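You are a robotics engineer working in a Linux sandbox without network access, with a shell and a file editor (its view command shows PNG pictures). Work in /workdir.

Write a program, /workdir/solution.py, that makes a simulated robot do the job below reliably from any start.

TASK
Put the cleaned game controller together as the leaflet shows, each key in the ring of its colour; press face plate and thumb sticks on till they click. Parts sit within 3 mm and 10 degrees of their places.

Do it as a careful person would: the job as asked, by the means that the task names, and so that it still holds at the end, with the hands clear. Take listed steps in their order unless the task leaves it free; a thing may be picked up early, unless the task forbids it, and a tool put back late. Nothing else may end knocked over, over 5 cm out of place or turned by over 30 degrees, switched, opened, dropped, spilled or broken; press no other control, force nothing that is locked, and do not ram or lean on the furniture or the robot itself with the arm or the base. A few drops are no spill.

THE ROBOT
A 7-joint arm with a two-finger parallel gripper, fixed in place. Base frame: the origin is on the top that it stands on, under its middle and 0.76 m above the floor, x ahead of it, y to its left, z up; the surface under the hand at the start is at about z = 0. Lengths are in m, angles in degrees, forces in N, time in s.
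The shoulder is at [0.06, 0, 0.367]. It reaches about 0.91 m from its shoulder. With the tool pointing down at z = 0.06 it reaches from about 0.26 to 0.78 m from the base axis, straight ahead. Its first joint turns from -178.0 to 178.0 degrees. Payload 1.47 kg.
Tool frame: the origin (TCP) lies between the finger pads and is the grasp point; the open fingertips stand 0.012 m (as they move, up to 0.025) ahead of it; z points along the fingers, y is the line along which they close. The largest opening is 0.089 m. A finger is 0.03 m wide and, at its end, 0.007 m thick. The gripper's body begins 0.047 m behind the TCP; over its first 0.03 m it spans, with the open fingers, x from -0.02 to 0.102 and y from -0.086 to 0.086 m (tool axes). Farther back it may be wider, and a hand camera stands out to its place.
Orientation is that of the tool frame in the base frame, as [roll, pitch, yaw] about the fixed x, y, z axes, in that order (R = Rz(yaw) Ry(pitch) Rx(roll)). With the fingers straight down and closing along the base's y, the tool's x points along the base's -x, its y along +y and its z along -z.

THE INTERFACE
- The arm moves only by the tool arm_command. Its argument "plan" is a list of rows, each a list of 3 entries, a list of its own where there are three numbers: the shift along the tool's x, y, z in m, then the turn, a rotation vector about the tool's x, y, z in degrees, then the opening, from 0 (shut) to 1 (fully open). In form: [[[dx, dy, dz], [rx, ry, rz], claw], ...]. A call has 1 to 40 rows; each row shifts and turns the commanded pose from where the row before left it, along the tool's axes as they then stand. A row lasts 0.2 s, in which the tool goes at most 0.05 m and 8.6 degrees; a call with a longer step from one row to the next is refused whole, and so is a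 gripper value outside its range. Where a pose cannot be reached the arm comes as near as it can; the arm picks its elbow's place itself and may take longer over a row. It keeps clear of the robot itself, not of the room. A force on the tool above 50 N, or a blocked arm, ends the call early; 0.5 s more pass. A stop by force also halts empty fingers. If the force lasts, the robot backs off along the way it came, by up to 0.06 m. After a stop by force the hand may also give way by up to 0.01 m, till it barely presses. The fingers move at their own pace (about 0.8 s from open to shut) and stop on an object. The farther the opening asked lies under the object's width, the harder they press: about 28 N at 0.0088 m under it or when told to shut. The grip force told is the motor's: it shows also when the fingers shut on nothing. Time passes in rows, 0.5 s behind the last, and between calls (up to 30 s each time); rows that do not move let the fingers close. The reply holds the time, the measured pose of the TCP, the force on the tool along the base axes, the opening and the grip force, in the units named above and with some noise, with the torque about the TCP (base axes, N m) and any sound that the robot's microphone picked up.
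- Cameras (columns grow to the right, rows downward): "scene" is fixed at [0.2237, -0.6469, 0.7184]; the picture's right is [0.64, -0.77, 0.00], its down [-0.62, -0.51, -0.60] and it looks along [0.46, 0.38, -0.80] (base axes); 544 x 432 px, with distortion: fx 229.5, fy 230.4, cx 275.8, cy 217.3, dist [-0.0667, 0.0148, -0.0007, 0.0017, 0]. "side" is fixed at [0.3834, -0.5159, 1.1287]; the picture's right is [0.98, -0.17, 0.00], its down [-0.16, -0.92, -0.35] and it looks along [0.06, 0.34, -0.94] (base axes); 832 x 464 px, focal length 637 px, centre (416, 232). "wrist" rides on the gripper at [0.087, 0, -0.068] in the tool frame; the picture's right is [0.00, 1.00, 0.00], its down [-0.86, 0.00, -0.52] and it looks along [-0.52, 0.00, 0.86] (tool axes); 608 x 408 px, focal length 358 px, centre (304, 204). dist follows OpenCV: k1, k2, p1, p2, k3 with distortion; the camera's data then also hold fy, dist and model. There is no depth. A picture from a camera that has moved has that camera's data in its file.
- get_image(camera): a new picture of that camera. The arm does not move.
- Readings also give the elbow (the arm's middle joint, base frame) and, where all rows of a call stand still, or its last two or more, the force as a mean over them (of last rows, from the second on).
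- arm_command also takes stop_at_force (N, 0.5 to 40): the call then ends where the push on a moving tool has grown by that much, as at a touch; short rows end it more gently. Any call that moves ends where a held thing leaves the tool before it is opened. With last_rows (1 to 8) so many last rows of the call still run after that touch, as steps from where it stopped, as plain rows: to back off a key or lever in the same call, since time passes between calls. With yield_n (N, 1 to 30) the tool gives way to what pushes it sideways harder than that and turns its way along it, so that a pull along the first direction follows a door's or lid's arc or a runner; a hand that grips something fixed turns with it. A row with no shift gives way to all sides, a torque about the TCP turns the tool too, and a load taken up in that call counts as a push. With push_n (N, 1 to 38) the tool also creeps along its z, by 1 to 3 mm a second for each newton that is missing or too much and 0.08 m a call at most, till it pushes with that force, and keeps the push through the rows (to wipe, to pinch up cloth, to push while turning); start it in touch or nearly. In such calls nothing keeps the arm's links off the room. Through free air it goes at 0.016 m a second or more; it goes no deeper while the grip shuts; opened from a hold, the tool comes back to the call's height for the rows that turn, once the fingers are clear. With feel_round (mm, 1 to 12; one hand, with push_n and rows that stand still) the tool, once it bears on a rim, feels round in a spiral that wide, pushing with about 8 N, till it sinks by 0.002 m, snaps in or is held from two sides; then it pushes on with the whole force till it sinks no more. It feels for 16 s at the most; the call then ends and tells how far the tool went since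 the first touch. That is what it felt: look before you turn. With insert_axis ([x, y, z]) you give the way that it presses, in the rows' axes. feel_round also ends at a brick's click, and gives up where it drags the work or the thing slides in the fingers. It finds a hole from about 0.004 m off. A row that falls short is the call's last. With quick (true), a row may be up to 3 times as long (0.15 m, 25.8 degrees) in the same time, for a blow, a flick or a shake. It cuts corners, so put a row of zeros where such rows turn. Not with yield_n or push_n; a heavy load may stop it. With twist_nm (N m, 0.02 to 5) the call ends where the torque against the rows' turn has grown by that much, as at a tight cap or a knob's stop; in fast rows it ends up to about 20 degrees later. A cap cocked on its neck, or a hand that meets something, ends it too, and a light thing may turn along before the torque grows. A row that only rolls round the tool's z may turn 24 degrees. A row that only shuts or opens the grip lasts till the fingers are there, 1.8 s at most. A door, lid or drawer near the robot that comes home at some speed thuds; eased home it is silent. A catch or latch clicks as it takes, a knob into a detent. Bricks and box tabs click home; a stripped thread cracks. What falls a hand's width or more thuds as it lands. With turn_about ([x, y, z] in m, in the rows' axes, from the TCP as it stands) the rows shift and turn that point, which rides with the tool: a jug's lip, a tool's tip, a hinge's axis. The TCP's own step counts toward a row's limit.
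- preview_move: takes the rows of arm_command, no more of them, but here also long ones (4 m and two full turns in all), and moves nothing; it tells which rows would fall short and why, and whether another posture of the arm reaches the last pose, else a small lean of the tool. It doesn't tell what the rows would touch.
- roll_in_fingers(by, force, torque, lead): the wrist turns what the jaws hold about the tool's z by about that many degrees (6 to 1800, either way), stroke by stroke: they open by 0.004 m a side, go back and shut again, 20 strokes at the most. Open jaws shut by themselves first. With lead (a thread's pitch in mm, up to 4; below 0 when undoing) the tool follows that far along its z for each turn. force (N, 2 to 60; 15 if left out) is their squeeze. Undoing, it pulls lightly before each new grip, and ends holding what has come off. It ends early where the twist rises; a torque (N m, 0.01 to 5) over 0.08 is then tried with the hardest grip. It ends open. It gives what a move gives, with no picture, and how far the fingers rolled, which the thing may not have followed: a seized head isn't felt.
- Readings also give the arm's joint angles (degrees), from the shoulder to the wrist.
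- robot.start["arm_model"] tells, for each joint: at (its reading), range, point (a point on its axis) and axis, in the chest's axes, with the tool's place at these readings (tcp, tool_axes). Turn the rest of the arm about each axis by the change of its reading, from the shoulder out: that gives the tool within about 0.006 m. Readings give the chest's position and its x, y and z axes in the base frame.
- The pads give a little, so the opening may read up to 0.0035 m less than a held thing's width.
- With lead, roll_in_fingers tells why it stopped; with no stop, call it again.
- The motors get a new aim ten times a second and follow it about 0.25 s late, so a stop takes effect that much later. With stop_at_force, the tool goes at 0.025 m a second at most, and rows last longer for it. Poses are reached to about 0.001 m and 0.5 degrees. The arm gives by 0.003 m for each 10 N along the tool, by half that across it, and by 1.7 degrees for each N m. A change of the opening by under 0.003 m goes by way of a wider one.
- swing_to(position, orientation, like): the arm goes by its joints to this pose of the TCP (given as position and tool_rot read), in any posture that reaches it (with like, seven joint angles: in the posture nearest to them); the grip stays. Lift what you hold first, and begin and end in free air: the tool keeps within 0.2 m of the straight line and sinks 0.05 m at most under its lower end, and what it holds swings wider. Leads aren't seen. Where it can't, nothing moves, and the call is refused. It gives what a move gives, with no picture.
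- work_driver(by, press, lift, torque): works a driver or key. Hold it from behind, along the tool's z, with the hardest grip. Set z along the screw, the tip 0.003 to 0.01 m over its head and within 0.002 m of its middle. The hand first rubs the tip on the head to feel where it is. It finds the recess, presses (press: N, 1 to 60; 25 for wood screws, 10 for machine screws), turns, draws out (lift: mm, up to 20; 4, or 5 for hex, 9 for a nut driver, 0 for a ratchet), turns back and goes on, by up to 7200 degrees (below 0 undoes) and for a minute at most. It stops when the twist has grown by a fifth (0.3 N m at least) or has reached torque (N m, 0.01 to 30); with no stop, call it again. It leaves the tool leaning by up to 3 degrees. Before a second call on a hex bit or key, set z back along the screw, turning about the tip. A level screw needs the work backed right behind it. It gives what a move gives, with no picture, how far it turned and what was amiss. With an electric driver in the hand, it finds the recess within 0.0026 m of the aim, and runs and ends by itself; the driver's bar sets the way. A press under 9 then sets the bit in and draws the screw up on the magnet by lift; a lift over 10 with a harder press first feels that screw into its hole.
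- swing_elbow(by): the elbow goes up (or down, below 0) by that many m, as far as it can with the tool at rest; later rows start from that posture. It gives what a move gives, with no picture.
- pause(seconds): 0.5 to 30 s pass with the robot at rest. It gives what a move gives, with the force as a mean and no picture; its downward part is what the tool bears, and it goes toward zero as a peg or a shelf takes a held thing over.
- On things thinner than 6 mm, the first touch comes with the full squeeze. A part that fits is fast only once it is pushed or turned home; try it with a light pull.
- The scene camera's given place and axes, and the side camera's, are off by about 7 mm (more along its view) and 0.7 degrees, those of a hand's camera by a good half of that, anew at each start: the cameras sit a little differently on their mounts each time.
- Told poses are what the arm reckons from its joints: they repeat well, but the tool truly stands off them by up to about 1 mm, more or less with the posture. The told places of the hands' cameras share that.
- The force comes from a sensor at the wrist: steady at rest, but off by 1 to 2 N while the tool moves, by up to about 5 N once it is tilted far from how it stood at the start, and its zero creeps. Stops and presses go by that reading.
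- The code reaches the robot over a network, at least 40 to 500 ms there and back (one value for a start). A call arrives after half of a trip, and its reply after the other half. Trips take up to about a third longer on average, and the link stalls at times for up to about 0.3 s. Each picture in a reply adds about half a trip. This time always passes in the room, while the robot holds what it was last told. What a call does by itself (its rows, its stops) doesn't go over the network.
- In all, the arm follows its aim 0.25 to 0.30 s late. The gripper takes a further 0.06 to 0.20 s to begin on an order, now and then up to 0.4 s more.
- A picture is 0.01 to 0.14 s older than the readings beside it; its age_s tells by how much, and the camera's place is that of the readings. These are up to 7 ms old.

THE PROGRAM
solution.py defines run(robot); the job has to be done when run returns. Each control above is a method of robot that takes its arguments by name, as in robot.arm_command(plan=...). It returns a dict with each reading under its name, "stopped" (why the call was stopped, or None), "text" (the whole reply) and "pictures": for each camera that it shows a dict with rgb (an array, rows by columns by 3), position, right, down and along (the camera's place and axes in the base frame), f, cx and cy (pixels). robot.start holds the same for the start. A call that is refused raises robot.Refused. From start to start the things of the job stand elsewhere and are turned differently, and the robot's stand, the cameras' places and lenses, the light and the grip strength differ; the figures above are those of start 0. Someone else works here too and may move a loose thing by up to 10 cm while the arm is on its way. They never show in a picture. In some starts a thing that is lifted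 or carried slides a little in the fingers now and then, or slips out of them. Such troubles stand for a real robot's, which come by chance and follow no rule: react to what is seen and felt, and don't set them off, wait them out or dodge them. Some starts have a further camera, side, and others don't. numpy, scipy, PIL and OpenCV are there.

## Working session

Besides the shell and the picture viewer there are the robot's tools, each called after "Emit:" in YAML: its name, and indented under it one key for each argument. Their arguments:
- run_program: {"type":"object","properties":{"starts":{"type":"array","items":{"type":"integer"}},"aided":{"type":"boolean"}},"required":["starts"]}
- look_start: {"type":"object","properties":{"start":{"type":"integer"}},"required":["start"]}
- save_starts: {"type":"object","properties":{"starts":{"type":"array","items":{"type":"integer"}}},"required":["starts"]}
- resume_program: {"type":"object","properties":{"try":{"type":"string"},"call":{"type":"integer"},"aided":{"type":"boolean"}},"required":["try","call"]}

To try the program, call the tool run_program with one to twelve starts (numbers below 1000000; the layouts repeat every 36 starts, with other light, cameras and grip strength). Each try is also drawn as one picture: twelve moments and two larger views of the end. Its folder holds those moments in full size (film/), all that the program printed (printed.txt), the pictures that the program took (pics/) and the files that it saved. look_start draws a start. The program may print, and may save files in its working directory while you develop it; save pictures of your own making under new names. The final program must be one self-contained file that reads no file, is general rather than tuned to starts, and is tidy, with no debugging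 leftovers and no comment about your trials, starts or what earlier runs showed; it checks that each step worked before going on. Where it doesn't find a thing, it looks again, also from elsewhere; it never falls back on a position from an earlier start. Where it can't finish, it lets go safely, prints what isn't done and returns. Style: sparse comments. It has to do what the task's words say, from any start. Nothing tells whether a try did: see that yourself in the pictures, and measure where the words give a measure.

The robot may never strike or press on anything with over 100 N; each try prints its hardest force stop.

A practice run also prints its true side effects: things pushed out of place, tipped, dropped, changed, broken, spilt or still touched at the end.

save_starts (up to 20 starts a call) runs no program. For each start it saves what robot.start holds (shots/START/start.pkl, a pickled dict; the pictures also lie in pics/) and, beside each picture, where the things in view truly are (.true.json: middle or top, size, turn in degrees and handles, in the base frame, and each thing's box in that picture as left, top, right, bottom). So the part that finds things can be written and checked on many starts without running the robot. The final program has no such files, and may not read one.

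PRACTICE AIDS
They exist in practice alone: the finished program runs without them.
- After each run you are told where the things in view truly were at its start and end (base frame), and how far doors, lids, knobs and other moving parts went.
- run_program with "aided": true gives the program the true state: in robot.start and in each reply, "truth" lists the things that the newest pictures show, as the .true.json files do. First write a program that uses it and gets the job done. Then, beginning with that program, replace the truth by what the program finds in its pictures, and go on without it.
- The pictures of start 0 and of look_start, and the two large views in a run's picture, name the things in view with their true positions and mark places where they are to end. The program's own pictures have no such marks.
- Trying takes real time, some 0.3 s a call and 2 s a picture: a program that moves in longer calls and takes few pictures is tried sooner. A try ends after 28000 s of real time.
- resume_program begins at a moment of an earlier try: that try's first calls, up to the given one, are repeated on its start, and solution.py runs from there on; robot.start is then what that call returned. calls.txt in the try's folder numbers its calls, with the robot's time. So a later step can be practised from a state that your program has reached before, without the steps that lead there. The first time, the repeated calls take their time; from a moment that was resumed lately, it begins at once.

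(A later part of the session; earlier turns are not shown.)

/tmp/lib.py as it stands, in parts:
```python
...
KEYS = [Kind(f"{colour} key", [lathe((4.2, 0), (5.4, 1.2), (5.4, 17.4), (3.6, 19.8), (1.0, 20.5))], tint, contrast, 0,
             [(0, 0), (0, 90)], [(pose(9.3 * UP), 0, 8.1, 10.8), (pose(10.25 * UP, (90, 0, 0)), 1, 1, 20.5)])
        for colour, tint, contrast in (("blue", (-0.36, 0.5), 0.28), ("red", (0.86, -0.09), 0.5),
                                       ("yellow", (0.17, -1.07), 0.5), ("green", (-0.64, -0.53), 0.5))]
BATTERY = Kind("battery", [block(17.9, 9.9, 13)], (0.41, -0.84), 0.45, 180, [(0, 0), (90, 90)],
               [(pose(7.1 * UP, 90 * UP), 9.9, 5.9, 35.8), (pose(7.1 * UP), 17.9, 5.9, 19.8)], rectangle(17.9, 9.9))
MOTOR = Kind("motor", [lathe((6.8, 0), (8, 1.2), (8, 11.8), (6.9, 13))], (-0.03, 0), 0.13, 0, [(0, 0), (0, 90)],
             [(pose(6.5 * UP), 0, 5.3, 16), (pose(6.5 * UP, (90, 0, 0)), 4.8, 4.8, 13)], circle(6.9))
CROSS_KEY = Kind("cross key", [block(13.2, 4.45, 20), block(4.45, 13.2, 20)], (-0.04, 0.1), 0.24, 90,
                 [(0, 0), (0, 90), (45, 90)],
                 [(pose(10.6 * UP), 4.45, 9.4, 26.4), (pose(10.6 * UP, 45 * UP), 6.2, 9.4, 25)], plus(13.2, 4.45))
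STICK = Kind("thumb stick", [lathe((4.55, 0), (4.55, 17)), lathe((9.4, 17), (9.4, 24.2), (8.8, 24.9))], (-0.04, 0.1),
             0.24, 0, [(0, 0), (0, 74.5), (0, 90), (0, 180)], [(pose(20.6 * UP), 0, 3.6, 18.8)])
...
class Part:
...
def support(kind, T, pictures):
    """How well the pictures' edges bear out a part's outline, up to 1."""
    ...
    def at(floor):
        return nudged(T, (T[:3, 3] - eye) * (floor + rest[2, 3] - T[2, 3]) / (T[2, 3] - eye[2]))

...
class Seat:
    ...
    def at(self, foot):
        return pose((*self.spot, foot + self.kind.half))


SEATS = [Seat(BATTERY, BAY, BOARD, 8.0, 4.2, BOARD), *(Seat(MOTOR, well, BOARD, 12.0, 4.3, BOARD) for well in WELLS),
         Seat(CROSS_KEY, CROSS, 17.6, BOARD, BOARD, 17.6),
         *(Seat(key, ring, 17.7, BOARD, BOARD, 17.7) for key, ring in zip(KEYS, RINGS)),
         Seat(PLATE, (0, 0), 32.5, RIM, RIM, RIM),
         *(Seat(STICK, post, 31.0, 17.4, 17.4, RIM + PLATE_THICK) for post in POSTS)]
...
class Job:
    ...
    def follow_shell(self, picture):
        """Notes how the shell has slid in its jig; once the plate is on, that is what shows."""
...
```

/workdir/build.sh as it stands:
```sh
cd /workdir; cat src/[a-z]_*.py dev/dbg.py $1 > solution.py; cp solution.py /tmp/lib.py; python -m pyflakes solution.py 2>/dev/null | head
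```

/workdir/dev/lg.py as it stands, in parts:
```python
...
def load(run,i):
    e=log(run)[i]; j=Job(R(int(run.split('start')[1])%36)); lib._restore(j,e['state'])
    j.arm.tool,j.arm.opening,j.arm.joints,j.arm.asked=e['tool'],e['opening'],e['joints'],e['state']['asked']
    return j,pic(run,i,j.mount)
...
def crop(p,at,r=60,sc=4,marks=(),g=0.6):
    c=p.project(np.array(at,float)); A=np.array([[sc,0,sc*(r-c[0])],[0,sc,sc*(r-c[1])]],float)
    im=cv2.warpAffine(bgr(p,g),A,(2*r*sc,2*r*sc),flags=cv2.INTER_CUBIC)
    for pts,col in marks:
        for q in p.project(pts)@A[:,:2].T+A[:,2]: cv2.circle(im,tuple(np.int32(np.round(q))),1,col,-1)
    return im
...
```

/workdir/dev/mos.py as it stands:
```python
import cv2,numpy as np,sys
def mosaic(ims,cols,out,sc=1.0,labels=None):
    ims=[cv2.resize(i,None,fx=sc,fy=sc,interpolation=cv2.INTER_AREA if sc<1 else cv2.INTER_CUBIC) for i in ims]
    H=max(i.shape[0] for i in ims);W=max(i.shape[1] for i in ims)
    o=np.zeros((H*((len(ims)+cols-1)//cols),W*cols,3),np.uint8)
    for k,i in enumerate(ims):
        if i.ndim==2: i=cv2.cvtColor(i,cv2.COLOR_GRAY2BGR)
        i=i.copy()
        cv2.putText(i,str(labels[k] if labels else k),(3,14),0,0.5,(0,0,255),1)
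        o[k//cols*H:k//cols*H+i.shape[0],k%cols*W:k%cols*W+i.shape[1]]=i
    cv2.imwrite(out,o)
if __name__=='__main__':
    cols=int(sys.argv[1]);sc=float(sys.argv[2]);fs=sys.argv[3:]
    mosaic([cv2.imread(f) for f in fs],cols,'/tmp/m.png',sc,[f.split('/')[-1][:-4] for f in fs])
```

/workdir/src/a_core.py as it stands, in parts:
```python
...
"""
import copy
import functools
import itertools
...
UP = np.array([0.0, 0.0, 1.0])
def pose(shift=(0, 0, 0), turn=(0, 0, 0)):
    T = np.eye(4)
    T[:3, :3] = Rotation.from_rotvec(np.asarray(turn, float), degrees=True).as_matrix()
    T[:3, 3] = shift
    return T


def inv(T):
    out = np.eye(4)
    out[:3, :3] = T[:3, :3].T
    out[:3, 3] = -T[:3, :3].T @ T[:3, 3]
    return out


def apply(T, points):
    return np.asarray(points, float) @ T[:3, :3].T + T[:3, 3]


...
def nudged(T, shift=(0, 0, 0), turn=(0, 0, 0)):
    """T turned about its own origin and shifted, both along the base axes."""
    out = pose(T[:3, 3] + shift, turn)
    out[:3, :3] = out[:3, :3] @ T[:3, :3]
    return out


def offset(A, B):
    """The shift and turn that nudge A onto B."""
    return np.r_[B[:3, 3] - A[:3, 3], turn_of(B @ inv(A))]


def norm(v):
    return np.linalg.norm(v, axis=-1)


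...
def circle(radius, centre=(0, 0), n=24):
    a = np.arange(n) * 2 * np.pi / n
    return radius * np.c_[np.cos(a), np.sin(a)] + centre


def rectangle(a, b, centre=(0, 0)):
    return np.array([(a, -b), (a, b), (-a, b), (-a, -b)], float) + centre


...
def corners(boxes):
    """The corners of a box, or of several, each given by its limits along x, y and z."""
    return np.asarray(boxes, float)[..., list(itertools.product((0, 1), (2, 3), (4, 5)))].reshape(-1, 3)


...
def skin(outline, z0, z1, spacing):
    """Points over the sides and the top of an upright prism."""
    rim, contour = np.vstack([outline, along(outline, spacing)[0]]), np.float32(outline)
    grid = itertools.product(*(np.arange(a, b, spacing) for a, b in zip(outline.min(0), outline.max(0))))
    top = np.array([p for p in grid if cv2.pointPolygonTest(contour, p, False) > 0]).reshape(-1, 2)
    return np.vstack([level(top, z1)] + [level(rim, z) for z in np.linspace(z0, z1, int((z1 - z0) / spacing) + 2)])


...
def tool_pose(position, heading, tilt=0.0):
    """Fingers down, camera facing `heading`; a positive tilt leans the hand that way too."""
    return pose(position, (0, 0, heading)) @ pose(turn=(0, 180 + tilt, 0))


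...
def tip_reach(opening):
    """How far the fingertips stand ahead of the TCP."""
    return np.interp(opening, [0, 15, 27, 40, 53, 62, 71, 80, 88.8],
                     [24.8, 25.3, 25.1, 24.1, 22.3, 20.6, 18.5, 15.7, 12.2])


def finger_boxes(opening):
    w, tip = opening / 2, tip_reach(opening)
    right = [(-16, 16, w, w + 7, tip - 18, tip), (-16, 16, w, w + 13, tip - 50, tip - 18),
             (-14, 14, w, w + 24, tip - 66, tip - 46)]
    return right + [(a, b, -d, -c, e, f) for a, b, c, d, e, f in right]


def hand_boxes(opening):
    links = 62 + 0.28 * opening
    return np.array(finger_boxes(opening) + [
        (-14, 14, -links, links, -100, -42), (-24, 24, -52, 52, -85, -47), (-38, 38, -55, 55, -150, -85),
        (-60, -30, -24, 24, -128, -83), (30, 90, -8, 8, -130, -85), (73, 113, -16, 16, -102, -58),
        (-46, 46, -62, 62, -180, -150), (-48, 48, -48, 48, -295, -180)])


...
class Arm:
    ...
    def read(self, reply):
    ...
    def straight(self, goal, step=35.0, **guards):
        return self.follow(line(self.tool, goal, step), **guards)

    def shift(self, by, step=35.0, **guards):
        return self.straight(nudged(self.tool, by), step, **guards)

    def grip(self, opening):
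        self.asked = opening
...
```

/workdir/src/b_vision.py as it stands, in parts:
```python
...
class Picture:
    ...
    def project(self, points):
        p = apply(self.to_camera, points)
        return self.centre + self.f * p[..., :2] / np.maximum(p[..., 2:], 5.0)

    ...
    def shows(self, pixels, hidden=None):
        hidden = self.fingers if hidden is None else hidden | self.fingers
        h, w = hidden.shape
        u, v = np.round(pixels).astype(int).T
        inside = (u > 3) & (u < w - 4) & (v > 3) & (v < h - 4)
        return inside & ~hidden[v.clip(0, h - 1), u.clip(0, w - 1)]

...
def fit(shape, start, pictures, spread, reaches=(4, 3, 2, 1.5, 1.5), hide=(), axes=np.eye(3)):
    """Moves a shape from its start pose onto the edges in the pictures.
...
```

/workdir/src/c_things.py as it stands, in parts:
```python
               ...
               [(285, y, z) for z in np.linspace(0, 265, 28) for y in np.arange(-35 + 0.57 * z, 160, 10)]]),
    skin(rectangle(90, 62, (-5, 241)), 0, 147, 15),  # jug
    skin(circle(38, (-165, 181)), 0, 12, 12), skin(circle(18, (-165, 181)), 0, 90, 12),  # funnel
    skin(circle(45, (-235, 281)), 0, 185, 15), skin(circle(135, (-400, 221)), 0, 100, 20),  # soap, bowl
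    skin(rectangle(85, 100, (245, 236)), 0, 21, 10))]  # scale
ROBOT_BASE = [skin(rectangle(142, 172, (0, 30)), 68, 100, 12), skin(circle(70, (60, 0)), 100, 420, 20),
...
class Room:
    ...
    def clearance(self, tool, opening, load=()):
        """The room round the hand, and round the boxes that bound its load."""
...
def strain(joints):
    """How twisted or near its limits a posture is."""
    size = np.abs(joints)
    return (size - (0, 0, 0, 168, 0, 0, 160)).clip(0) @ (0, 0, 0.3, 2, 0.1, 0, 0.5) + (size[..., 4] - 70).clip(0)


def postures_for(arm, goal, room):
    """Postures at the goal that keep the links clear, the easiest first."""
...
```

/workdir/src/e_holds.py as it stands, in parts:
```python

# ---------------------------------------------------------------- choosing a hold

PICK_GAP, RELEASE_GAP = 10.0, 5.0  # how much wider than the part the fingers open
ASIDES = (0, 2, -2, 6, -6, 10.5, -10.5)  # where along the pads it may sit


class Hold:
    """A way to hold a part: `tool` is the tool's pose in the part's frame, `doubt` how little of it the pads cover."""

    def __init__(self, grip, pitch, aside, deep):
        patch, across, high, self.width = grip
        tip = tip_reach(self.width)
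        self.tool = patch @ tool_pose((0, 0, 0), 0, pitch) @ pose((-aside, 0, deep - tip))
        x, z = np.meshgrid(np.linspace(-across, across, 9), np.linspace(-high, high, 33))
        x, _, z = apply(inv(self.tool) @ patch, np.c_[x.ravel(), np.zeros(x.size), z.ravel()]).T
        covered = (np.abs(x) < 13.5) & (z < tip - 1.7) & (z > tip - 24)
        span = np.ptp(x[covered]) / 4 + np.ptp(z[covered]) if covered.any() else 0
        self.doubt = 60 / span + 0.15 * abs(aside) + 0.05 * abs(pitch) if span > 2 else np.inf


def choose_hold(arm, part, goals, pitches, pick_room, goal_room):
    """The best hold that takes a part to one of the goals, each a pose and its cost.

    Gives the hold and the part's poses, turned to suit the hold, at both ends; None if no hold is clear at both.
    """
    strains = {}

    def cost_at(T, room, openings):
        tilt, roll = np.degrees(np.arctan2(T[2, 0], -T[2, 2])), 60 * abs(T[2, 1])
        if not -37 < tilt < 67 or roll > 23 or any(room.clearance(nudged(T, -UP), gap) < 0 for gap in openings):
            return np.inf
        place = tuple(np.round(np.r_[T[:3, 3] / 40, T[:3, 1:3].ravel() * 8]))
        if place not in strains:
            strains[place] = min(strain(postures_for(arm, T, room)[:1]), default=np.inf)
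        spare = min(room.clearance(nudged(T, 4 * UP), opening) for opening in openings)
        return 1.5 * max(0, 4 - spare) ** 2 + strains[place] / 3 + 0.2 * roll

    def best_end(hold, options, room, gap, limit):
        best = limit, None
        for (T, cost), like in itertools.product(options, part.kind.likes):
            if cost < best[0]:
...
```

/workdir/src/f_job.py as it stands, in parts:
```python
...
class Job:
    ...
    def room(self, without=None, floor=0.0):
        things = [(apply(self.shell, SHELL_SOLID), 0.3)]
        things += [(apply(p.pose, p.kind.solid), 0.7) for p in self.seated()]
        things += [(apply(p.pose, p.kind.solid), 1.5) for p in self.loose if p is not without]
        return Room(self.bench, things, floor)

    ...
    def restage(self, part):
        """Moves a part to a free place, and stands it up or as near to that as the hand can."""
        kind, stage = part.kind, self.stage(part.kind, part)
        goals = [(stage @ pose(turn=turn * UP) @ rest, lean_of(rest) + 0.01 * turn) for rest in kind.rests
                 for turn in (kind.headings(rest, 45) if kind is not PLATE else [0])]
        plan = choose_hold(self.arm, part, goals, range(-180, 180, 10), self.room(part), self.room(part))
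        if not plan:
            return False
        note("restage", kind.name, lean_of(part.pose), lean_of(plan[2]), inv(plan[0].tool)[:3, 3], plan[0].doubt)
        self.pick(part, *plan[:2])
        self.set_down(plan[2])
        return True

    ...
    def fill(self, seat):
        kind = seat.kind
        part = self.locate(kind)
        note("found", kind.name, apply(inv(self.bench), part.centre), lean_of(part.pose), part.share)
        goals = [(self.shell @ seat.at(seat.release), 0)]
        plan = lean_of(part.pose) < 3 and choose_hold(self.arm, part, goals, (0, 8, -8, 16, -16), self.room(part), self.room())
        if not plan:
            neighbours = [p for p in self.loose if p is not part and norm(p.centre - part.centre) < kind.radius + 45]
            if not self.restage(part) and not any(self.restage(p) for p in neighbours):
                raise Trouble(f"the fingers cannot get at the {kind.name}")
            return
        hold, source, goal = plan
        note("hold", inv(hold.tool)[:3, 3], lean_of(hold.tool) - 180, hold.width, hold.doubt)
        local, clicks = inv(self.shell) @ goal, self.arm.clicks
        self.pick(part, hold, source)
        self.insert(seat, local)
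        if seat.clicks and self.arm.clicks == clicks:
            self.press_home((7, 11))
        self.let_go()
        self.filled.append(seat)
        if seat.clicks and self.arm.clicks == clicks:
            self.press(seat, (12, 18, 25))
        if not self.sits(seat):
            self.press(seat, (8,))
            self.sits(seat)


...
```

```bash
cd /workdir && cp -r src /tmp/src_v1 && python - <<'E'
import re
def sub(f,a,b):
    s=open(f).read(); assert s.count(a)==1,(f,a,s.count(a)); open(f,'w').write(s.replace(a,b))
sub('src/a_core.py','''    right = [(-16, 16, w, w + 7, tip - 18, tip), (-16, 16, w, w + 13, tip - 50, tip - 18),''','''    right = [(-15.3, 15.3, w, w + 7, tip - 18, tip), (-16, 16, w, w + 13, tip - 50, tip - 18),''')
sub('src/a_core.py','''    def shift(self, by, step=35.0, **guards):
        return self.straight(nudged(self.tool, by), step, **guards)

''','')
sub('src/c_things.py','''    skin(rectangle(90, 62, (-5, 241)), 0, 147, 15),  # jug
''','''    skin(circle(62, (-25, 237)), 0, 147, 12), skin(circle(14, (-80, 228), 8), 120, 147, 12),  # jug, spout
    skin(np.array([(30, 239), (83, 249), (80, 264), (27, 254.0)]), 20, 140, 10),  # handle
''')
sub('src/c_things.py','''skin(rectangle(85, 100, (245, 236)), 0, 21, 10))]''','''skin(rectangle(85, 110, (245, 246)), 0, 21, 10))]''')
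open('src/e_holds.py','w').write('''

# ---------------------------------------------------------------- choosing a hold

PICK_GAP, RELEASE_GAP = 10.0, 5.0  # how much wider than the part the fingers open
PAD_ASIDES = (0, 2, -2, 6, -6, 10.5, -10.5)  # where across the pads a part may sit
STRAIGHT_HOLDS = (0, 8, -8, 16, -16), PAD_ASIDES
ANY_HOLDS = range(-180, 180, 10), (*PAD_ASIDES, 12.5, -12.5, 14, -14, 16, -16)


class Hold:
    """A way to hold a part: `tool` is the tool's pose in the part's frame, `doubt` how little of it the pads cover."""

    def __init__(self, grip, pitch, aside, deep):
        patch, across, high, self.width = grip
        tip = tip_reach(self.width)
        self.tool = patch @ tool_pose((0, 0, 0), 0, pitch) @ pose((-aside, 0, deep - tip))
        x, z = np.meshgrid(np.linspace(-across, across, 9), np.linspace(-high, high, 33))
        x, _, z = apply(inv(self.tool) @ patch, np.c_[x.ravel(), np.zeros(x.size), z.ravel()]).T
        covered = (np.abs(x) < 13.8) & (z < tip - 1.7) & (z > tip - 24)
        span = np.ptp(x[covered]) / 4 + np.ptp(z[covered]) if covered.any() else 0
        self.doubt = 60 / span + 0.15 * abs(aside) + 0.05 * abs(pitch) if span > 2 else np.inf


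def workable(tool):
    """Whether the hand can work at this tilt and roll."""
    return -37 < np.degrees(np.arctan2(tool[2, 0], -tool[2, 2])) < 67 and abs(tool[2, 1]) < 0.38


def choose_hold(arm, part, goals, holds, pick_room, goal_room):
    """The best hold that takes a part to one of the goals, each a pose and its cost.

    Gives the hold and the part's poses, turned to suit the hold, at both ends; None if no hold is clear at both.
    """
    strains = {}

    def suited(options, turn):
        return [(T @ like, cost) for T, cost in options for like in part.kind.likes if workable(T @ like @ turn)]

    def cost_at(T, room, openings):
        if any(room.clearance(nudged(T, -UP), opening) < 0 for opening in openings):
            return np.inf
        place = tuple(np.round(np.r_[T[:3, 3] / 40, T[:3, 1:3].ravel() * 8]))
        if place not in strains:
            strains[place] = min(strain(postures_for(arm, T, room)[:1]), default=np.inf)
        spare = min(room.clearance(nudged(T, 4 * UP), opening) for opening in openings)
        return 1.5 * max(0, 4 - spare) ** 2 + strains[place] / 3 + 12 * abs(T[2, 1])

    def best_end(hold, options, room, gap, limit):
        best = limit, None
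        for T, cost in options:
            if cost < best[0]:
                cost += cost_at(T @ hold.tool, room, (hold.width + gap, hold.width))
                best = (cost, T) if cost < best[0] else best
        return best

    (pitches, asides), ways = holds, []
    for grip, pitch in itertools.product(part.kind.grips, pitches):
        turn = grip[0] @ tool_pose((0, 0, 0), 0, pitch)
        sources, ends = suited([(part.pose, 0)], turn), suited(goals, turn)
        for aside, deep in itertools.product(asides, np.arange(-6.0, 13)) if sources and ends else ():
            hold = Hold(grip, pitch, aside, deep)
            ways.append((hold.doubt + min(cost for _, cost in ends), hold, sources, ends))
    least, plan = 1000.0, None
    for bound, hold, sources, ends in sorted(ways, key=lambda way: way[0]):
        cost, source = best_end(hold, sources, pick_room, PICK_GAP, least - bound)
        if source is not None:
            extra, goal = best_end(hold, ends, goal_room, RELEASE_GAP, least - cost - hold.doubt)
            if goal is not None:
                least, plan = hold.doubt + cost + extra, (hold, source, goal)
    return plan
''')
sub('src/f_job.py','(0, 8, -8, 16, -16), self.room(part)','STRAIGHT_HOLDS, self.room(part)')
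sub('src/f_job.py','range(-180, 180, 10), self.room(part)','ANY_HOLDS, self.room(part)')
E
sh build.sh; cat > /tmp/t.py <<'E'
import sys; sys.path[:0]=['/workdir/dev']
from lg import *
tilt=lambda T:np.degrees(np.arctan2(T[2,0],-T[2,2]))
for run,i,k in (('020_start10',52,KEYS[1]),('020_start10',48,KEYS[1]),('020_start12',37,KEYS[0]),('020_start12',45,KEYS[0])):
    j,p=load(run,i+0)
    ps=[q for q in j.loose if q.kind is k]
    if not ps: j,p=load(run,i-1); ps=[q for q in j.loose if q.kind is k]
    part=ps[0]
    j.pick=lambda part,h,s: print('pick tilt',tilt(s@h.tool),'at',apply(inv(j.bench),part.centre)) or setattr(j,'h',h)
    j.set_down=lambda g: print('set tilt',tilt(g@j.h.tool))
    t=time.time(); j.restage(part); print(time.time()-t)
E
python /tmp/t.py
```

```text
restage red key 89.99999999999999 89.99999999999999 [ 0.   0.  21.2] 19.069219381653067
pick tilt 1.865721455959051e-14 at [  0.  -68.    5.4]
set tilt 1.865721455959051e-14
3.776275634765625
restage red key 89.99876472495204 89.99999999999999 [-5.1  0.  23.2] 20.6927120669056
pick tilt 0.0012352750480916224 at [ 267.1 -119.2   -0.6]
set tilt 0.0
4.488268852233887
restage blue key 18.77609323807277 0.0 [-0.2  0.  20.2] 6.263287130576242
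pick tilt 8.566034641160089 at [200.2 -56.   13.7]
set tilt -9.999999999999995
5.7197043895721436
restage blue key 90.0010265995938 89.99999999999999 [ 0.   0.  21.2] 19.069219381653067
pick tilt 7.856316701958627e-05 at [ 175.3 -177.8   -0.6]
set tilt 1.8657214559590514e-14
4.00762152671814
```

```bash
cd /workdir && cat > /tmp/t.py <<'E'
import sys; sys.path[:0]=['/workdir/dev']
from lg import *
j,p=load('020_start10',52)
part=[q for q in j.loose if q.kind is KEYS[1]][0]
room=j.room(part); kind=part.kind
stage=j.stage(kind,part)
tilt=lambda T:np.degrees(np.arctan2(T[2,0],-T[2,2]))
for nm,P in (('asis',part.pose),('front',j.bench@pose((0,-68,0),(0,0,-90))@kind.rests[1])):
 for pitch in (-30,60):
  for aside in (10.5,-10.5,12.5,-12.5,14,-14,16,-16):
    for deep in np.arange(-6.,13):
        h=Hold(kind.grips[0],pitch,aside,deep)
        if h.doubt>30: continue
        S=[P@l@h.tool for l in kind.likes if workable(P@l@h.tool) and abs((P@l@h.tool)[2,1])<.1]
        if not S: continue
        T=S[0]
        ends=apply(T,corners(hand_boxes(20))).reshape(-1,8,3)[...,2].min(1)-6
        G=stage@kind.rests[0]@h.tool
        if ends[0]>0.5 : print(nm,pitch,aside,deep,round(h.doubt,1),round(tilt(T)),round(room.clearance(T,20.8),1),ends[[0,1,2,6,7,8,9,10,11,12]],round(room.clearance(G,16),1),min(strain(postures_for(j.arm,T,room)[:1]),default=np.inf)); 
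E
python /tmp/t.py | head -40
```

```text
asis -30 -10.5 -1.0 23.0 60 -4.2 [  2.2  10.6  26.3  36.9  30.7  37.6  17.6  96.5 120.3  63.2] -2.8 5.6252915578559195
asis -30 -10.5 0.0 16.4 60 -4.2 [  1.7  10.1  25.8  36.4  30.2  37.1  17.1  96.  119.8  62.7] -3.7 5.632712405293842
asis -30 -10.5 1.0 13.9 60 -4.5 [  1.2   9.6  25.3  35.9  29.7  36.6  16.6  95.5 119.3  62.2] -4.6 5.63998967268476
asis -30 -10.5 2.0 12.3 60 -5.5 [  0.7   9.1  24.8  35.4  29.2  36.1  16.1  95.  118.8  61.7] -5.4 5.647125452967879
asis -30 -12.5 2.0 27.3 60 -3.5 [  2.4  10.8  26.5  37.1  31.   37.9  17.8  96.7 120.5  63.4] -6.4 5.651735083643135
asis -30 -12.5 3.0 20.5 60 -4.2 [  1.9  10.3  26.   36.6  30.5  37.4  17.3  96.2 120.   62.9] -7.3 5.658728530341134
asis -30 -12.5 4.0 15.3 60 -4.8 [  1.4   9.8  25.5  36.1  30.   36.9  16.8  95.7 119.5  62.4] -8.2 5.665587105697753
asis -30 -12.5 5.0 13.3 60 -4.8 [  0.9   9.3  25.   35.6  29.5  36.4  16.3  95.2 119.   61.9] -9.0 5.672312492542926
asis -30 -14 5.0 23.5 60 -4.0 [  2.2  10.6  26.3  36.9  30.8  37.7  17.6  96.5 120.3  63.2] -9.8 5.675821864446178
asis -30 -14 6.0 18.5 60 -4.5 [  1.7  10.1  25.8  36.4  30.3  37.2  17.1  96.  119.8  62.7] -10.7 5.682422628255705
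asis -30 -14 7.0 14.5 60 -4.5 [  1.2   9.6  25.3  35.9  29.8  36.7  16.6  95.5 119.3  62.2] -11.5 5.688895030654794
asis -30 -14 8.0 12.8 60 -4.7 [  0.7   9.1  24.8  35.4  29.3  36.2  16.1  95.  118.8  61.7] -12.4 5.695240446472232
asis -30 -16 8.0 27.8 60 -3.8 [  2.4  10.8  26.6  37.2  31.   37.9  17.8  96.8 120.5  63.5] -13.4 5.700038986528503
asis -30 -16 9.0 21.0 60 -3.8 [  1.9  10.3  26.1  36.7  30.5  37.4  17.3  96.3 120.   63. ] -14.3 5.706278368380685
asis -30 -16 10.0 21.0 60 -3.8 [  1.4   9.8  25.6  36.2  30.   36.9  16.8  95.8 119.5  62.5] -15.1 5.712395212881509
asis -30 -16 11.0 21.0 60 -3.8 [  0.9   9.3  25.1  35.7  29.5  36.4  16.3  95.3 119.   62. ] -16.0 5.718390619117846
asis 60 10.5 2.0 25.3 -30 1.2 [  1.7  16.9  42.2  60.5  59.9  85.8 118.   59.8  24.9 138.1] -14.1 1.5205467782869135
asis 60 10.5 3.0 18.4 -30 0.4 [  0.8  16.1  41.3  59.7  59.   84.9 117.2  58.9  24.  137.2] -14.6 1.5398027688813274
asis 60 12.5 3.0 28.5 -30 1.4 [  1.8  17.1  42.3  60.7  60.   85.9 118.2  59.9  25.  138.2] -16.3 1.567685191005444
asis 60 12.5 4.0 19.9 -30 0.5 [  0.9  16.2  41.4  59.8  59.1  85.  117.3  59.   24.2 137.3] -16.8 1.5869929107007152
asis 60 14 4.0 25.8 -30 1.2 [  1.7  16.9  42.2  60.6  59.9  85.8 118.1  59.8  24.9 138.1] -18.1 1.6082133191044847
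asis 60 14 5.0 18.9 -30 0.4 [  0.8  16.1  41.3  59.7  59.   84.9 117.2  58.9  24.  137.2] -18.6 1.6275340711102046
asis 60 16 5.0 29.0 -30 1.4 [  1.8  17.1  42.3  60.7  60.   85.9 118.2  59.9  25.  138.2] -20.4 1.656251410914794
asis 60 16 6.0 21.9 -30 0.5 [  1.   16.2  41.5  59.8  59.2  85.1 117.3  59.1  24.2 137.4] -20.9 1.6756207386713584
front -30 -10.5 -1.0 23.0 60 1.7 [  2.2  10.6  26.3  36.9  30.7  37.6  17.6  96.5 120.3  63.2] -2.8 15.662265567520551
front -30 -10.5 0.0 16.4 60 1.2 [  1.7  10.1  25.8  36.4  30.2  37.1  17.1  96.  119.8  62.7] -3.7 15.666023383928088
front -30 -10.5 1.0 13.9 60 0.7 [  1.2   9.6  25.3  35.9  29.7  36.6  16.6  95.5 119.3  62.2] -4.6 15.669751434936133
front -30 -10.5 2.0 12.3 60 0.2 [  0.7   9.1  24.8  35.4  29.2  36.1  16.1  95.  118.8  61.7] -5.4 15.673451202153545
front -30 -12.5 2.0 27.3 60 2.0 [  2.4  10.8  26.5  37.1  31.   37.9  17.8  96.7 120.5  63.4] -6.4 15.728030755503147
front -30 -12.5 3.0 20.5 60 1.5 [  1.9  10.3  26.   36.6  30.5  37.4  17.3  96.2 120.   62.9] -7.3 15.731480816159294
front -30 -12.5 4.0 15.3 60 1.0 [  1.4   9.8  25.5  36.1  30.   36.9  16.8  95.7 119.5  62.4] -8.2 15.717809932893969
front -30 -12.5 5.0 13.3 60 0.5 [  0.9   9.3  25.   35.6  29.5  36.4  16.3  95.2 119.   61.9] -9.0 15.686997519413529
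front -30 -14 5.0 23.5 60 1.8 [  2.2  10.6  26.3  36.9  30.8  37.7  17.6  96.5 120.3  63.2] -9.8 15.746458374297388
front -30 -14 6.0 18.5 60 1.3 [  1.7  10.1  25.8  36.4  30.3  37.2  17.1  96.  119.8  62.7] -10.7 15.715415168382911
front -30 -14 7.0 14.5 60 0.8 [  1.2   9.6  25.3  35.9  29.8  36.7  16.6  95.5 119.3  62.2] -11.5 15.684334752618982
front -30 -14 8.0 12.8 60 0.3 [  0.7   9.1  24.8  35.4  29.3  36.2  16.1  95.  118.8  61.7] -12.4 15.653219770820442
front -30 -16 8.0 27.8 60 2.0 [  2.4  10.8  26.6  37.2  31.   37.9  17.8  96.8 120.5  63.5] -13.4 15.732263150947063
front -30 -16 9.0 21.0 60 1.5 [  1.9  10.3  26.1  36.7  30.5  37.4  17.3  96.3 120.   63. ] -14.3 15.700864713340604
front -30 -16 10.0 21.0 60 1.0 [  1.4   9.8  25.6  36.2  30.   36.9  16.8  95.8 119.5  62.5] -15.1 15.66943791085393
front -30 -16 11.0 21.0 60 0.5 [  0.9   9.3  25.1  35.7  29.5  36.4  16.3  95.3 119.   62. ] -16.0 15.63798533501205
```

```bash
cd /workdir && python - <<'E'
import re
def sub(f,a,b):
    s=open(f).read(); assert s.count(a)==1,(f,a,s.count(a)); open(f,'w').write(s.replace(a,b))
s=open('src/e_holds.py').read()
a=s.index('PAD_ASIDES = '); b=s.index('def workable')
s=s[:a]+'''STRAIGHT_HOLDS = (0, 8, -8, 16, -16), (0, 2, -2, 6, -6, 10.5, -10.5)  # pitches, and places across the pads
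ANY_HOLDS = range(-180, 180, 5), np.arange(-15, 16, 1.5)

# `tool` is the tool's pose in the part's frame, `doubt` tells how little of the part the pads cover.
Hold = collections.namedtuple("Hold", "tool width doubt")


def holds_on(grip, pitch, asides):
    patch, across, high, width = grip
    turn = tool_pose((0, 0, 0), 0, pitch)
    x, z = np.meshgrid(np.linspace(-across, across, 9), np.linspace(-high, high, 33))
    x, _, z = apply(inv(turn), np.c_[x.ravel(), np.zeros(x.size), z.ravel()]).T
    for aside, deep in itertools.product(asides, range(-8, 13)):
        covered = (np.abs(x + aside) < 13.8) & (z < deep - 1.7) & (z > deep - 24)
        span = np.ptp(x[covered]) / 4 + np.ptp(z[covered]) if covered.any() else 0
        if span > 2:
            yield Hold(patch @ turn @ pose((-aside, 0, deep - tip_reach(width))), width,
                       60 / span + 0.15 * abs(aside) + 0.05 * abs(pitch))


'''+s[b:]
s=s.replace('''        for aside, deep in itertools.product(asides, np.arange(-6.0, 13)) if sources and ends else ():
            hold = Hold(grip, pitch, aside, deep)
            ways.append((hold.doubt + min(cost for _, cost in ends), hold, sources, ends))
''','''        if sources and ends:
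            cheapest = min(cost for _, cost in ends)
            ways += [(hold.doubt + cheapest, hold, sources, ends) for hold in holds_on(grip, pitch, asides)]
''')
open('src/e_holds.py','w').write(s)
sub('src/a_core.py','import copy\n','import collections\nimport copy\n')
E
sh build.sh; cat > /tmp/t.py <<'E'
import sys; sys.path[:0]=['/workdir/dev']
from lg import *
tilt=lambda T:np.degrees(np.arctan2(T[2,0],-T[2,2]))
j,p=load('020_start10',52)
j.loose=[q for q in j.loose if q.kind is not KEYS[1]]
for kind,r in ((KEYS[1],1),(STICK,1),(STICK,3),(MOTOR,1),(CROSS_KEY,1),(CROSS_KEY,2),(BATTERY,1)):
  for yaw in (-90,0,90,180):
    part=Part(kind,j.bench@pose((80,-170,-6),(0,0,yaw))@kind.rests[r],1)
    j.pick=lambda part,h,s: print('   pick tilt',round(tilt(s@h.tool)),end=' ') or setattr(j,'h',h)
    j.set_down=lambda g: print('set tilt',round(tilt(g@j.h.tool)),end=' ')
    t=time.time(); j.restage(part); print(yaw,round(time.time()-t,1))
E
python /tmp/t.py
```

```text
restage red key 89.99999999999999 0.0 [-10.9   0.   27.3] 32.10437937340863
   pick tilt 65 set tilt -25 -90 2.8
restage red key 89.99999999999999 89.99999999999999 [ 2.4  0.  22.1] 15.491225586122424
   pick tilt -5 set tilt -5 0 7.5
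restage red key 89.99999999999999 89.99999999999999 [-2.4  0.  22.1] 15.491225586122424
   pick tilt 5 set tilt 5 90 9.2
restage red key 89.99999999999999 0.0 [-10.9   0.   27.3] 32.10437937340863
   pick tilt 65 set tilt -25 180 3.8
restage thumb stick 74.5 0.0 [-7.6  0.  27.3] 9.95462252737284
   pick tilt 65 set tilt -10 -90 1.5
restage thumb stick 74.5 0.0 [ 2.3  0.  26.5] 12.117081095154008
   pick tilt -35 set tilt 40 0 2.0
restage thumb stick 74.5 0.0 [-6.2  0.  26.9] 10.478513832961198
   pick tilt 54 set tilt -20 90 2.8
restage thumb stick 74.5 0.0 [-4.9  0.  27.3] 11.258798908192212
   pick tilt 44 set tilt -30 180 2.6
restage thumb stick 179.99999914622634 180.0 [ 0.   0.  14.1] 21.698412698412696
   pick tilt 0 set tilt 0 -90 31.3
restage thumb stick 179.99999914622634 180.0 [ 0.   0.  14.1] 21.698412698412696
   pick tilt 0 set tilt 0 0 31.1
restage thumb stick 179.99999914622634 180.0 [ 0.   0.  14.1] 21.698412698412696
   pick tilt 0 set tilt 0 90 31.9
restage thumb stick 179.99999914622634 180.0 [ 0.   0.  14.1] 21.698412698412696
   pick tilt 0 set tilt 0 180 31.4
restage motor 89.99999999999999 89.99999999999999 [ 0.   0.  19.2] 5.263157894736841
   pick tilt 0 set tilt 0 -90 5.1
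restage motor 89.99999999999999 89.99999999999999 [ 0.   0.  19.2] 5.263157894736841
   pick tilt 0 set tilt 0 0 4.6
restage motor 89.99999999999999 89.99999999999999 [ 0.   0.  19.2] 5.263157894736841
   pick tilt 0 set tilt 0 90 8.4
restage motor 89.99999999999999 89.99999999999999 [ 0.   0.  19.2] 5.263157894736841
   pick tilt 0 set tilt 0 180 6.0
restage cross key 89.99999999999999 0.0 [-2.7  0.  23.7] 6.003788900889461
   pick tilt 65 set tilt -25 -90 2.2
restage cross key 89.99999999999999 0.0 [-5.   0.  24.5] 8.22941982943955
   pick tilt -35 set tilt 55 0 3.4
restage cross key 89.99999999999999 0.0 [ 0.3  0.  26.6] 7.400379814180605
   pick tilt 55 set tilt -35 90 3.1
restage cross key 89.99999999999999 0.0 [ 0.3  0.  26.6] 7.400379814180605
   pick tilt 55 set tilt -35 180 4.1
restage cross key 89.99999999999999 0.0 [-4.2 -0.  24.7] 6.142438550622956
   pick tilt 65 set tilt -25 -90 2.8
restage cross key 89.99999999999999 0.0 [-1.2 -0.  26.6] 6.764416045493173
   pick tilt 55 set tilt -35 0 3.6
restage cross key 89.99999999999999 0.0 [-1.2 -0.  26.6] 6.764416045493173
   pick tilt 55 set tilt -35 90 3.2
restage cross key 89.99999999999999 0.0 [-1.2 -0.  26.6] 6.764416045493173
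   pick tilt 55 set tilt -35 180 4.3
restage battery 89.99999999999999 0.0 [-4.2  0.  28. ] 9.822335644585436
   pick tilt 65 set tilt -25 -90 4.3
restage battery 89.99999999999999 0.0 [-9.5  0.  26.7] 10.621851435978162
   pick tilt -25 set tilt 65 0 4.1
restage battery 89.99999999999999 0.0 [-9.5  0.  26.7] 10.621851435978162
   pick tilt -25 set tilt 65 90 4.2
restage battery 89.99999999999999 0.0 [-9.5  0.  26.7] 10.621851435978162
   pick tilt -25 set tilt 65 180 5.4
```

```bash
cd /workdir && cat > /tmp/t.py <<'E'
import sys; sys.path[:0]=['/workdir/dev']
from lg import *
import collections
D=collections.defaultdict(list)
for run in ['019_start0']+['020_start%d'%s for s in (2,10,12,14,24,28)]:
    for l in open(f'runs/{run}/notes.txt'):
        if ' sits ' not in l: continue
        i=int(l.split()[1][1:]); j,p=load(run,i); lib.note=lambda *a:None
        j.follow_shell(p); closed=SEATS[8] in j.filled
        for n,seat in enumerate(SEATS):
            if (closed and n<3) or (not closed and n>8): continue
            home=j.shell@seat.at(seat.home)
            if not p.shows(p.project(home[None,:3,3]))[0]: continue
            seen,share=fit(seat.showing,home,[p],(1,1,0.1,0.1,0.1,2),(3,2,1.5,1.5))
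            D[seat.kind.name,seat in j.filled].append(support(seat.showing,seen,[p])*(norm(offset(home,seen)[:3])<1.6))
for k in sorted(D): print(k,len(D[k]),np.round(np.percentile(D[k],(0,10,50,90,100))*100))
E
python /tmp/t.py
```

```text
('battery', True) 44 [66. 70. 81. 89. 92.]
('blue key', False) 25 [16. 37. 40. 48. 64.]
('blue key', True) 30 [29. 39. 51. 57. 62.]
('cross key', False) 17 [ 7. 10. 20. 30. 34.]
('cross key', True) 34 [ 0. 41. 48. 60. 63.]
('face plate', False) 46 [ 2.  6. 10. 15. 25.]
('face plate', True) 12 [70. 72. 75. 83. 83.]
('green key', False) 35 [22. 30. 37. 46. 51.]
('green key', True) 16 [36. 36. 52. 66. 78.]
('motor', False) 16 [33. 34. 47. 51. 52.]
('motor', True) 57 [52. 59. 68. 78. 81.]
('red key', False) 20 [23. 27. 39. 51. 60.]
('red key', True) 21 [32. 48. 55. 73. 75.]
('thumb stick', False) 12 [ 1.  2. 13. 17. 18.]
('thumb stick', True) 12 [58. 63. 66. 73. 79.]
('yellow key', False) 25 [22. 30. 41. 52. 56.]
('yellow key', True) 20 [22. 35. 50. 59. 82.]
```

```bash
cd /workdir && python dev/lg.py 3 0.8 020_start2:23,29,49 020_start14:59,68 020_start24:16,40 020_start10:45 020_start28:43; grep sits runs/020_start24/notes.txt
```

```text
 140 p19 sits battery [-0.2 -0.6 0.1] 0.96 0.89
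 188 p24 sits motor [ 0.3 -0.5 -0.1] 0.70 0.67
 283 p32 sits motor [-0.1 0.0 -0.0] 0.56 0.60
 334 p37 sits cross key [0.5 0.4 0.4] 0.64 0.47
 376 p42 sits blue key [-0.5 0.7 0.0] 0.57 0.53
 420 p47 sits red key [-0.6 0.8 -0.0] 0.51 0.51
 469 p52 sits yellow key [ 0.1 -0.2 -0.0] 0.54 0.54
 520 p57 sits green key [0.7 0.4 0.0] 0.56 0.53
 552 p61 sits face plate [ 0.0 -0.0 0.0] 0.89 0.83
 594 p66 sits thumb stick [ 0.4 -0.2 -0.1] 0.87 0.71
 645 p71 sits thumb stick [ 0.2 -0.1 -0.3] 0.73 0.63
```

View /tmp/m.png

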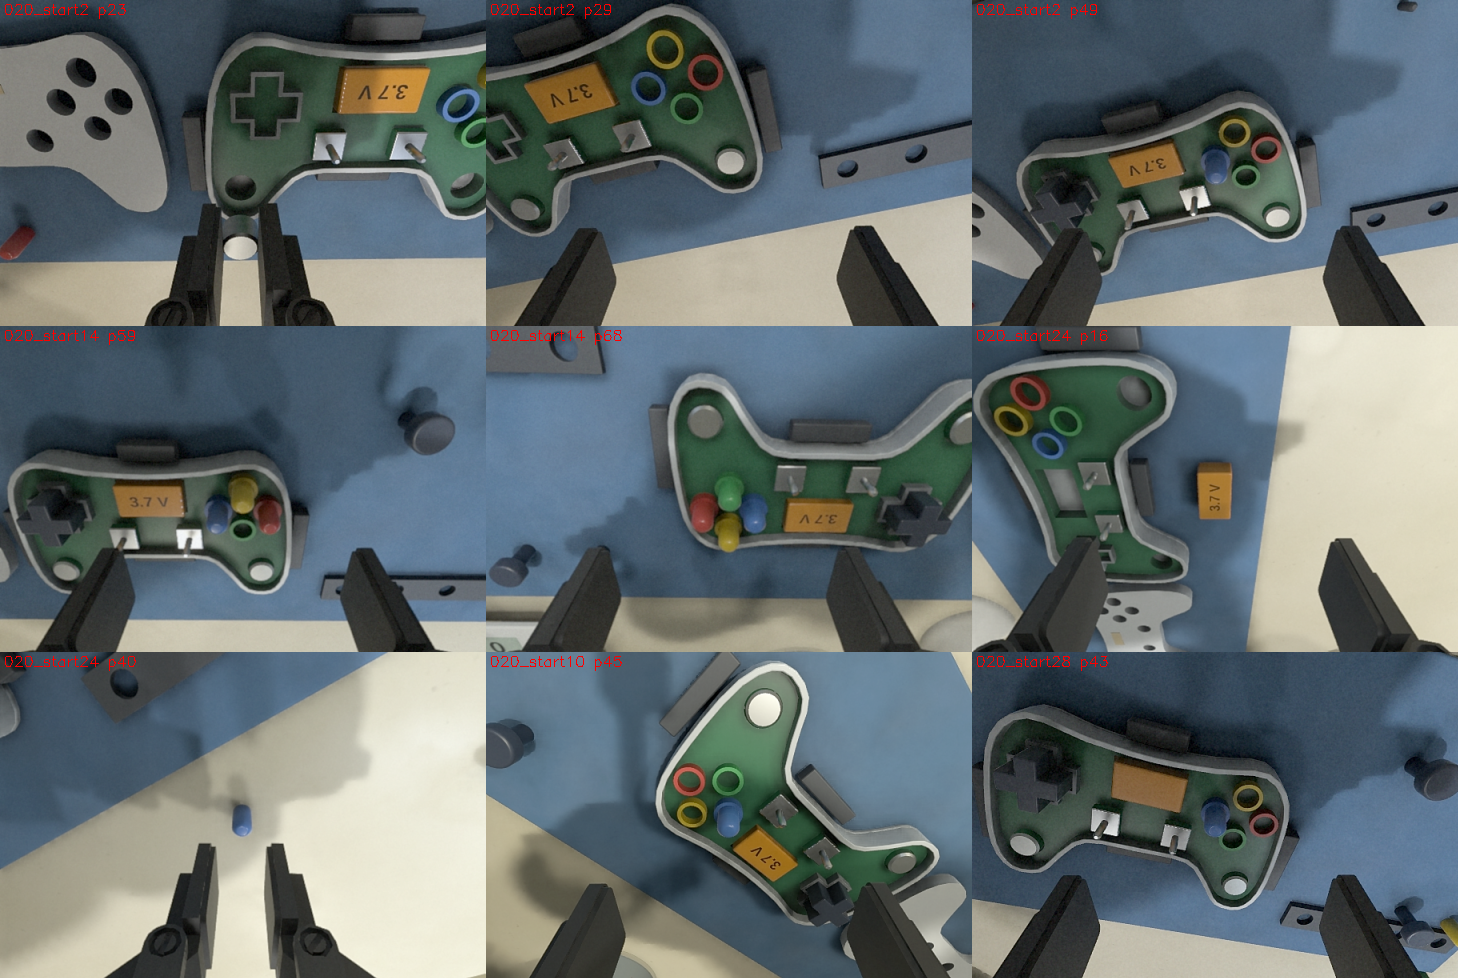

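```bash
cd /workdir && head -20 runs/020_start28/notes.txt; cat > /tmp/t.py <<'E'
import sys; sys.path[:0]=['/workdir/dev']
from lg import *
ims=[];run='020_start28'
for i,at in ((12,(0.533,-0.222,.011)),(13,(0.533,-0.222,.011)),(15,(0,-68,6)),(16,(0,-68,6)),(17,(0,-68,6)),(19,(-29,-63,6)),(20,(-29,-63,6)),(21,(-29,-63,6))):
    j,p=load(run,i); at=np.array(at)*1000 if abs(at[2])<1 else apply(j.bench,at)
    ims.append(crop(p,at,70,2))
mosaic(ims,4,'/tmp/m.png')
E
python /tmp/t.py; ls pics | head -30
```

```text
  26 p7 plate [-128.7 128.5  4.9  -0.1  -0.0  -0.1] 0.99
  78 p13 found battery [278.7 -68.7  4.0] 14.28 0.75
  78 p13 restage battery 14.28 0.00 [ 0.0 0.0 23.0] 5.53
  94 p14 hover [0.6 0.5 0.1] 0.93 0.85
 101 p14 gripped 36.00 [-0.2 0.4 -0.5]
 128 p16 found battery [ -0.1 -68.0  5.6] 0.01 0.85
 128 p16 hold [-2.0 0.0 28.0] 0.00 35.80 10.21
 135 p17 hover [ 0.0 -0.2 0.1] 0.81 0.85
 140 p17 gripped 36.00 [ 0.6 -0.3 -0.1]
 146 p17 TROUBLE the held thing left the tool; the commanded pose is now the measured one
 166 p20 found battery [-29.4 -63.1  6.1] 0.05 0.84
 166 p20 hold [-2.0 0.0 28.0] 0.00 35.80 10.21
 175 p21 hover [-0.1 0.0 0.0] 0.88 0.89
 180 p21 gripped 36.00 [ 0.1 -0.0 -0.0]
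 184 p22 shell [ 0.3 0.4 0.0 -0.1] 0.93
 184 p22 in hand [ 0.3 -0.6 4.1] 0.78
 188 p22 down [ 0.3 -0.4] 11.59 8.50
 191 p22 circled [ 0.1 -0.4] 4.49
 198 p23 shell [ 0.2 1.0 0.0 -0.6] 0.95
 198 p23 sits battery [-0.1 -0.7 -0.1] 0.92 0.89
```

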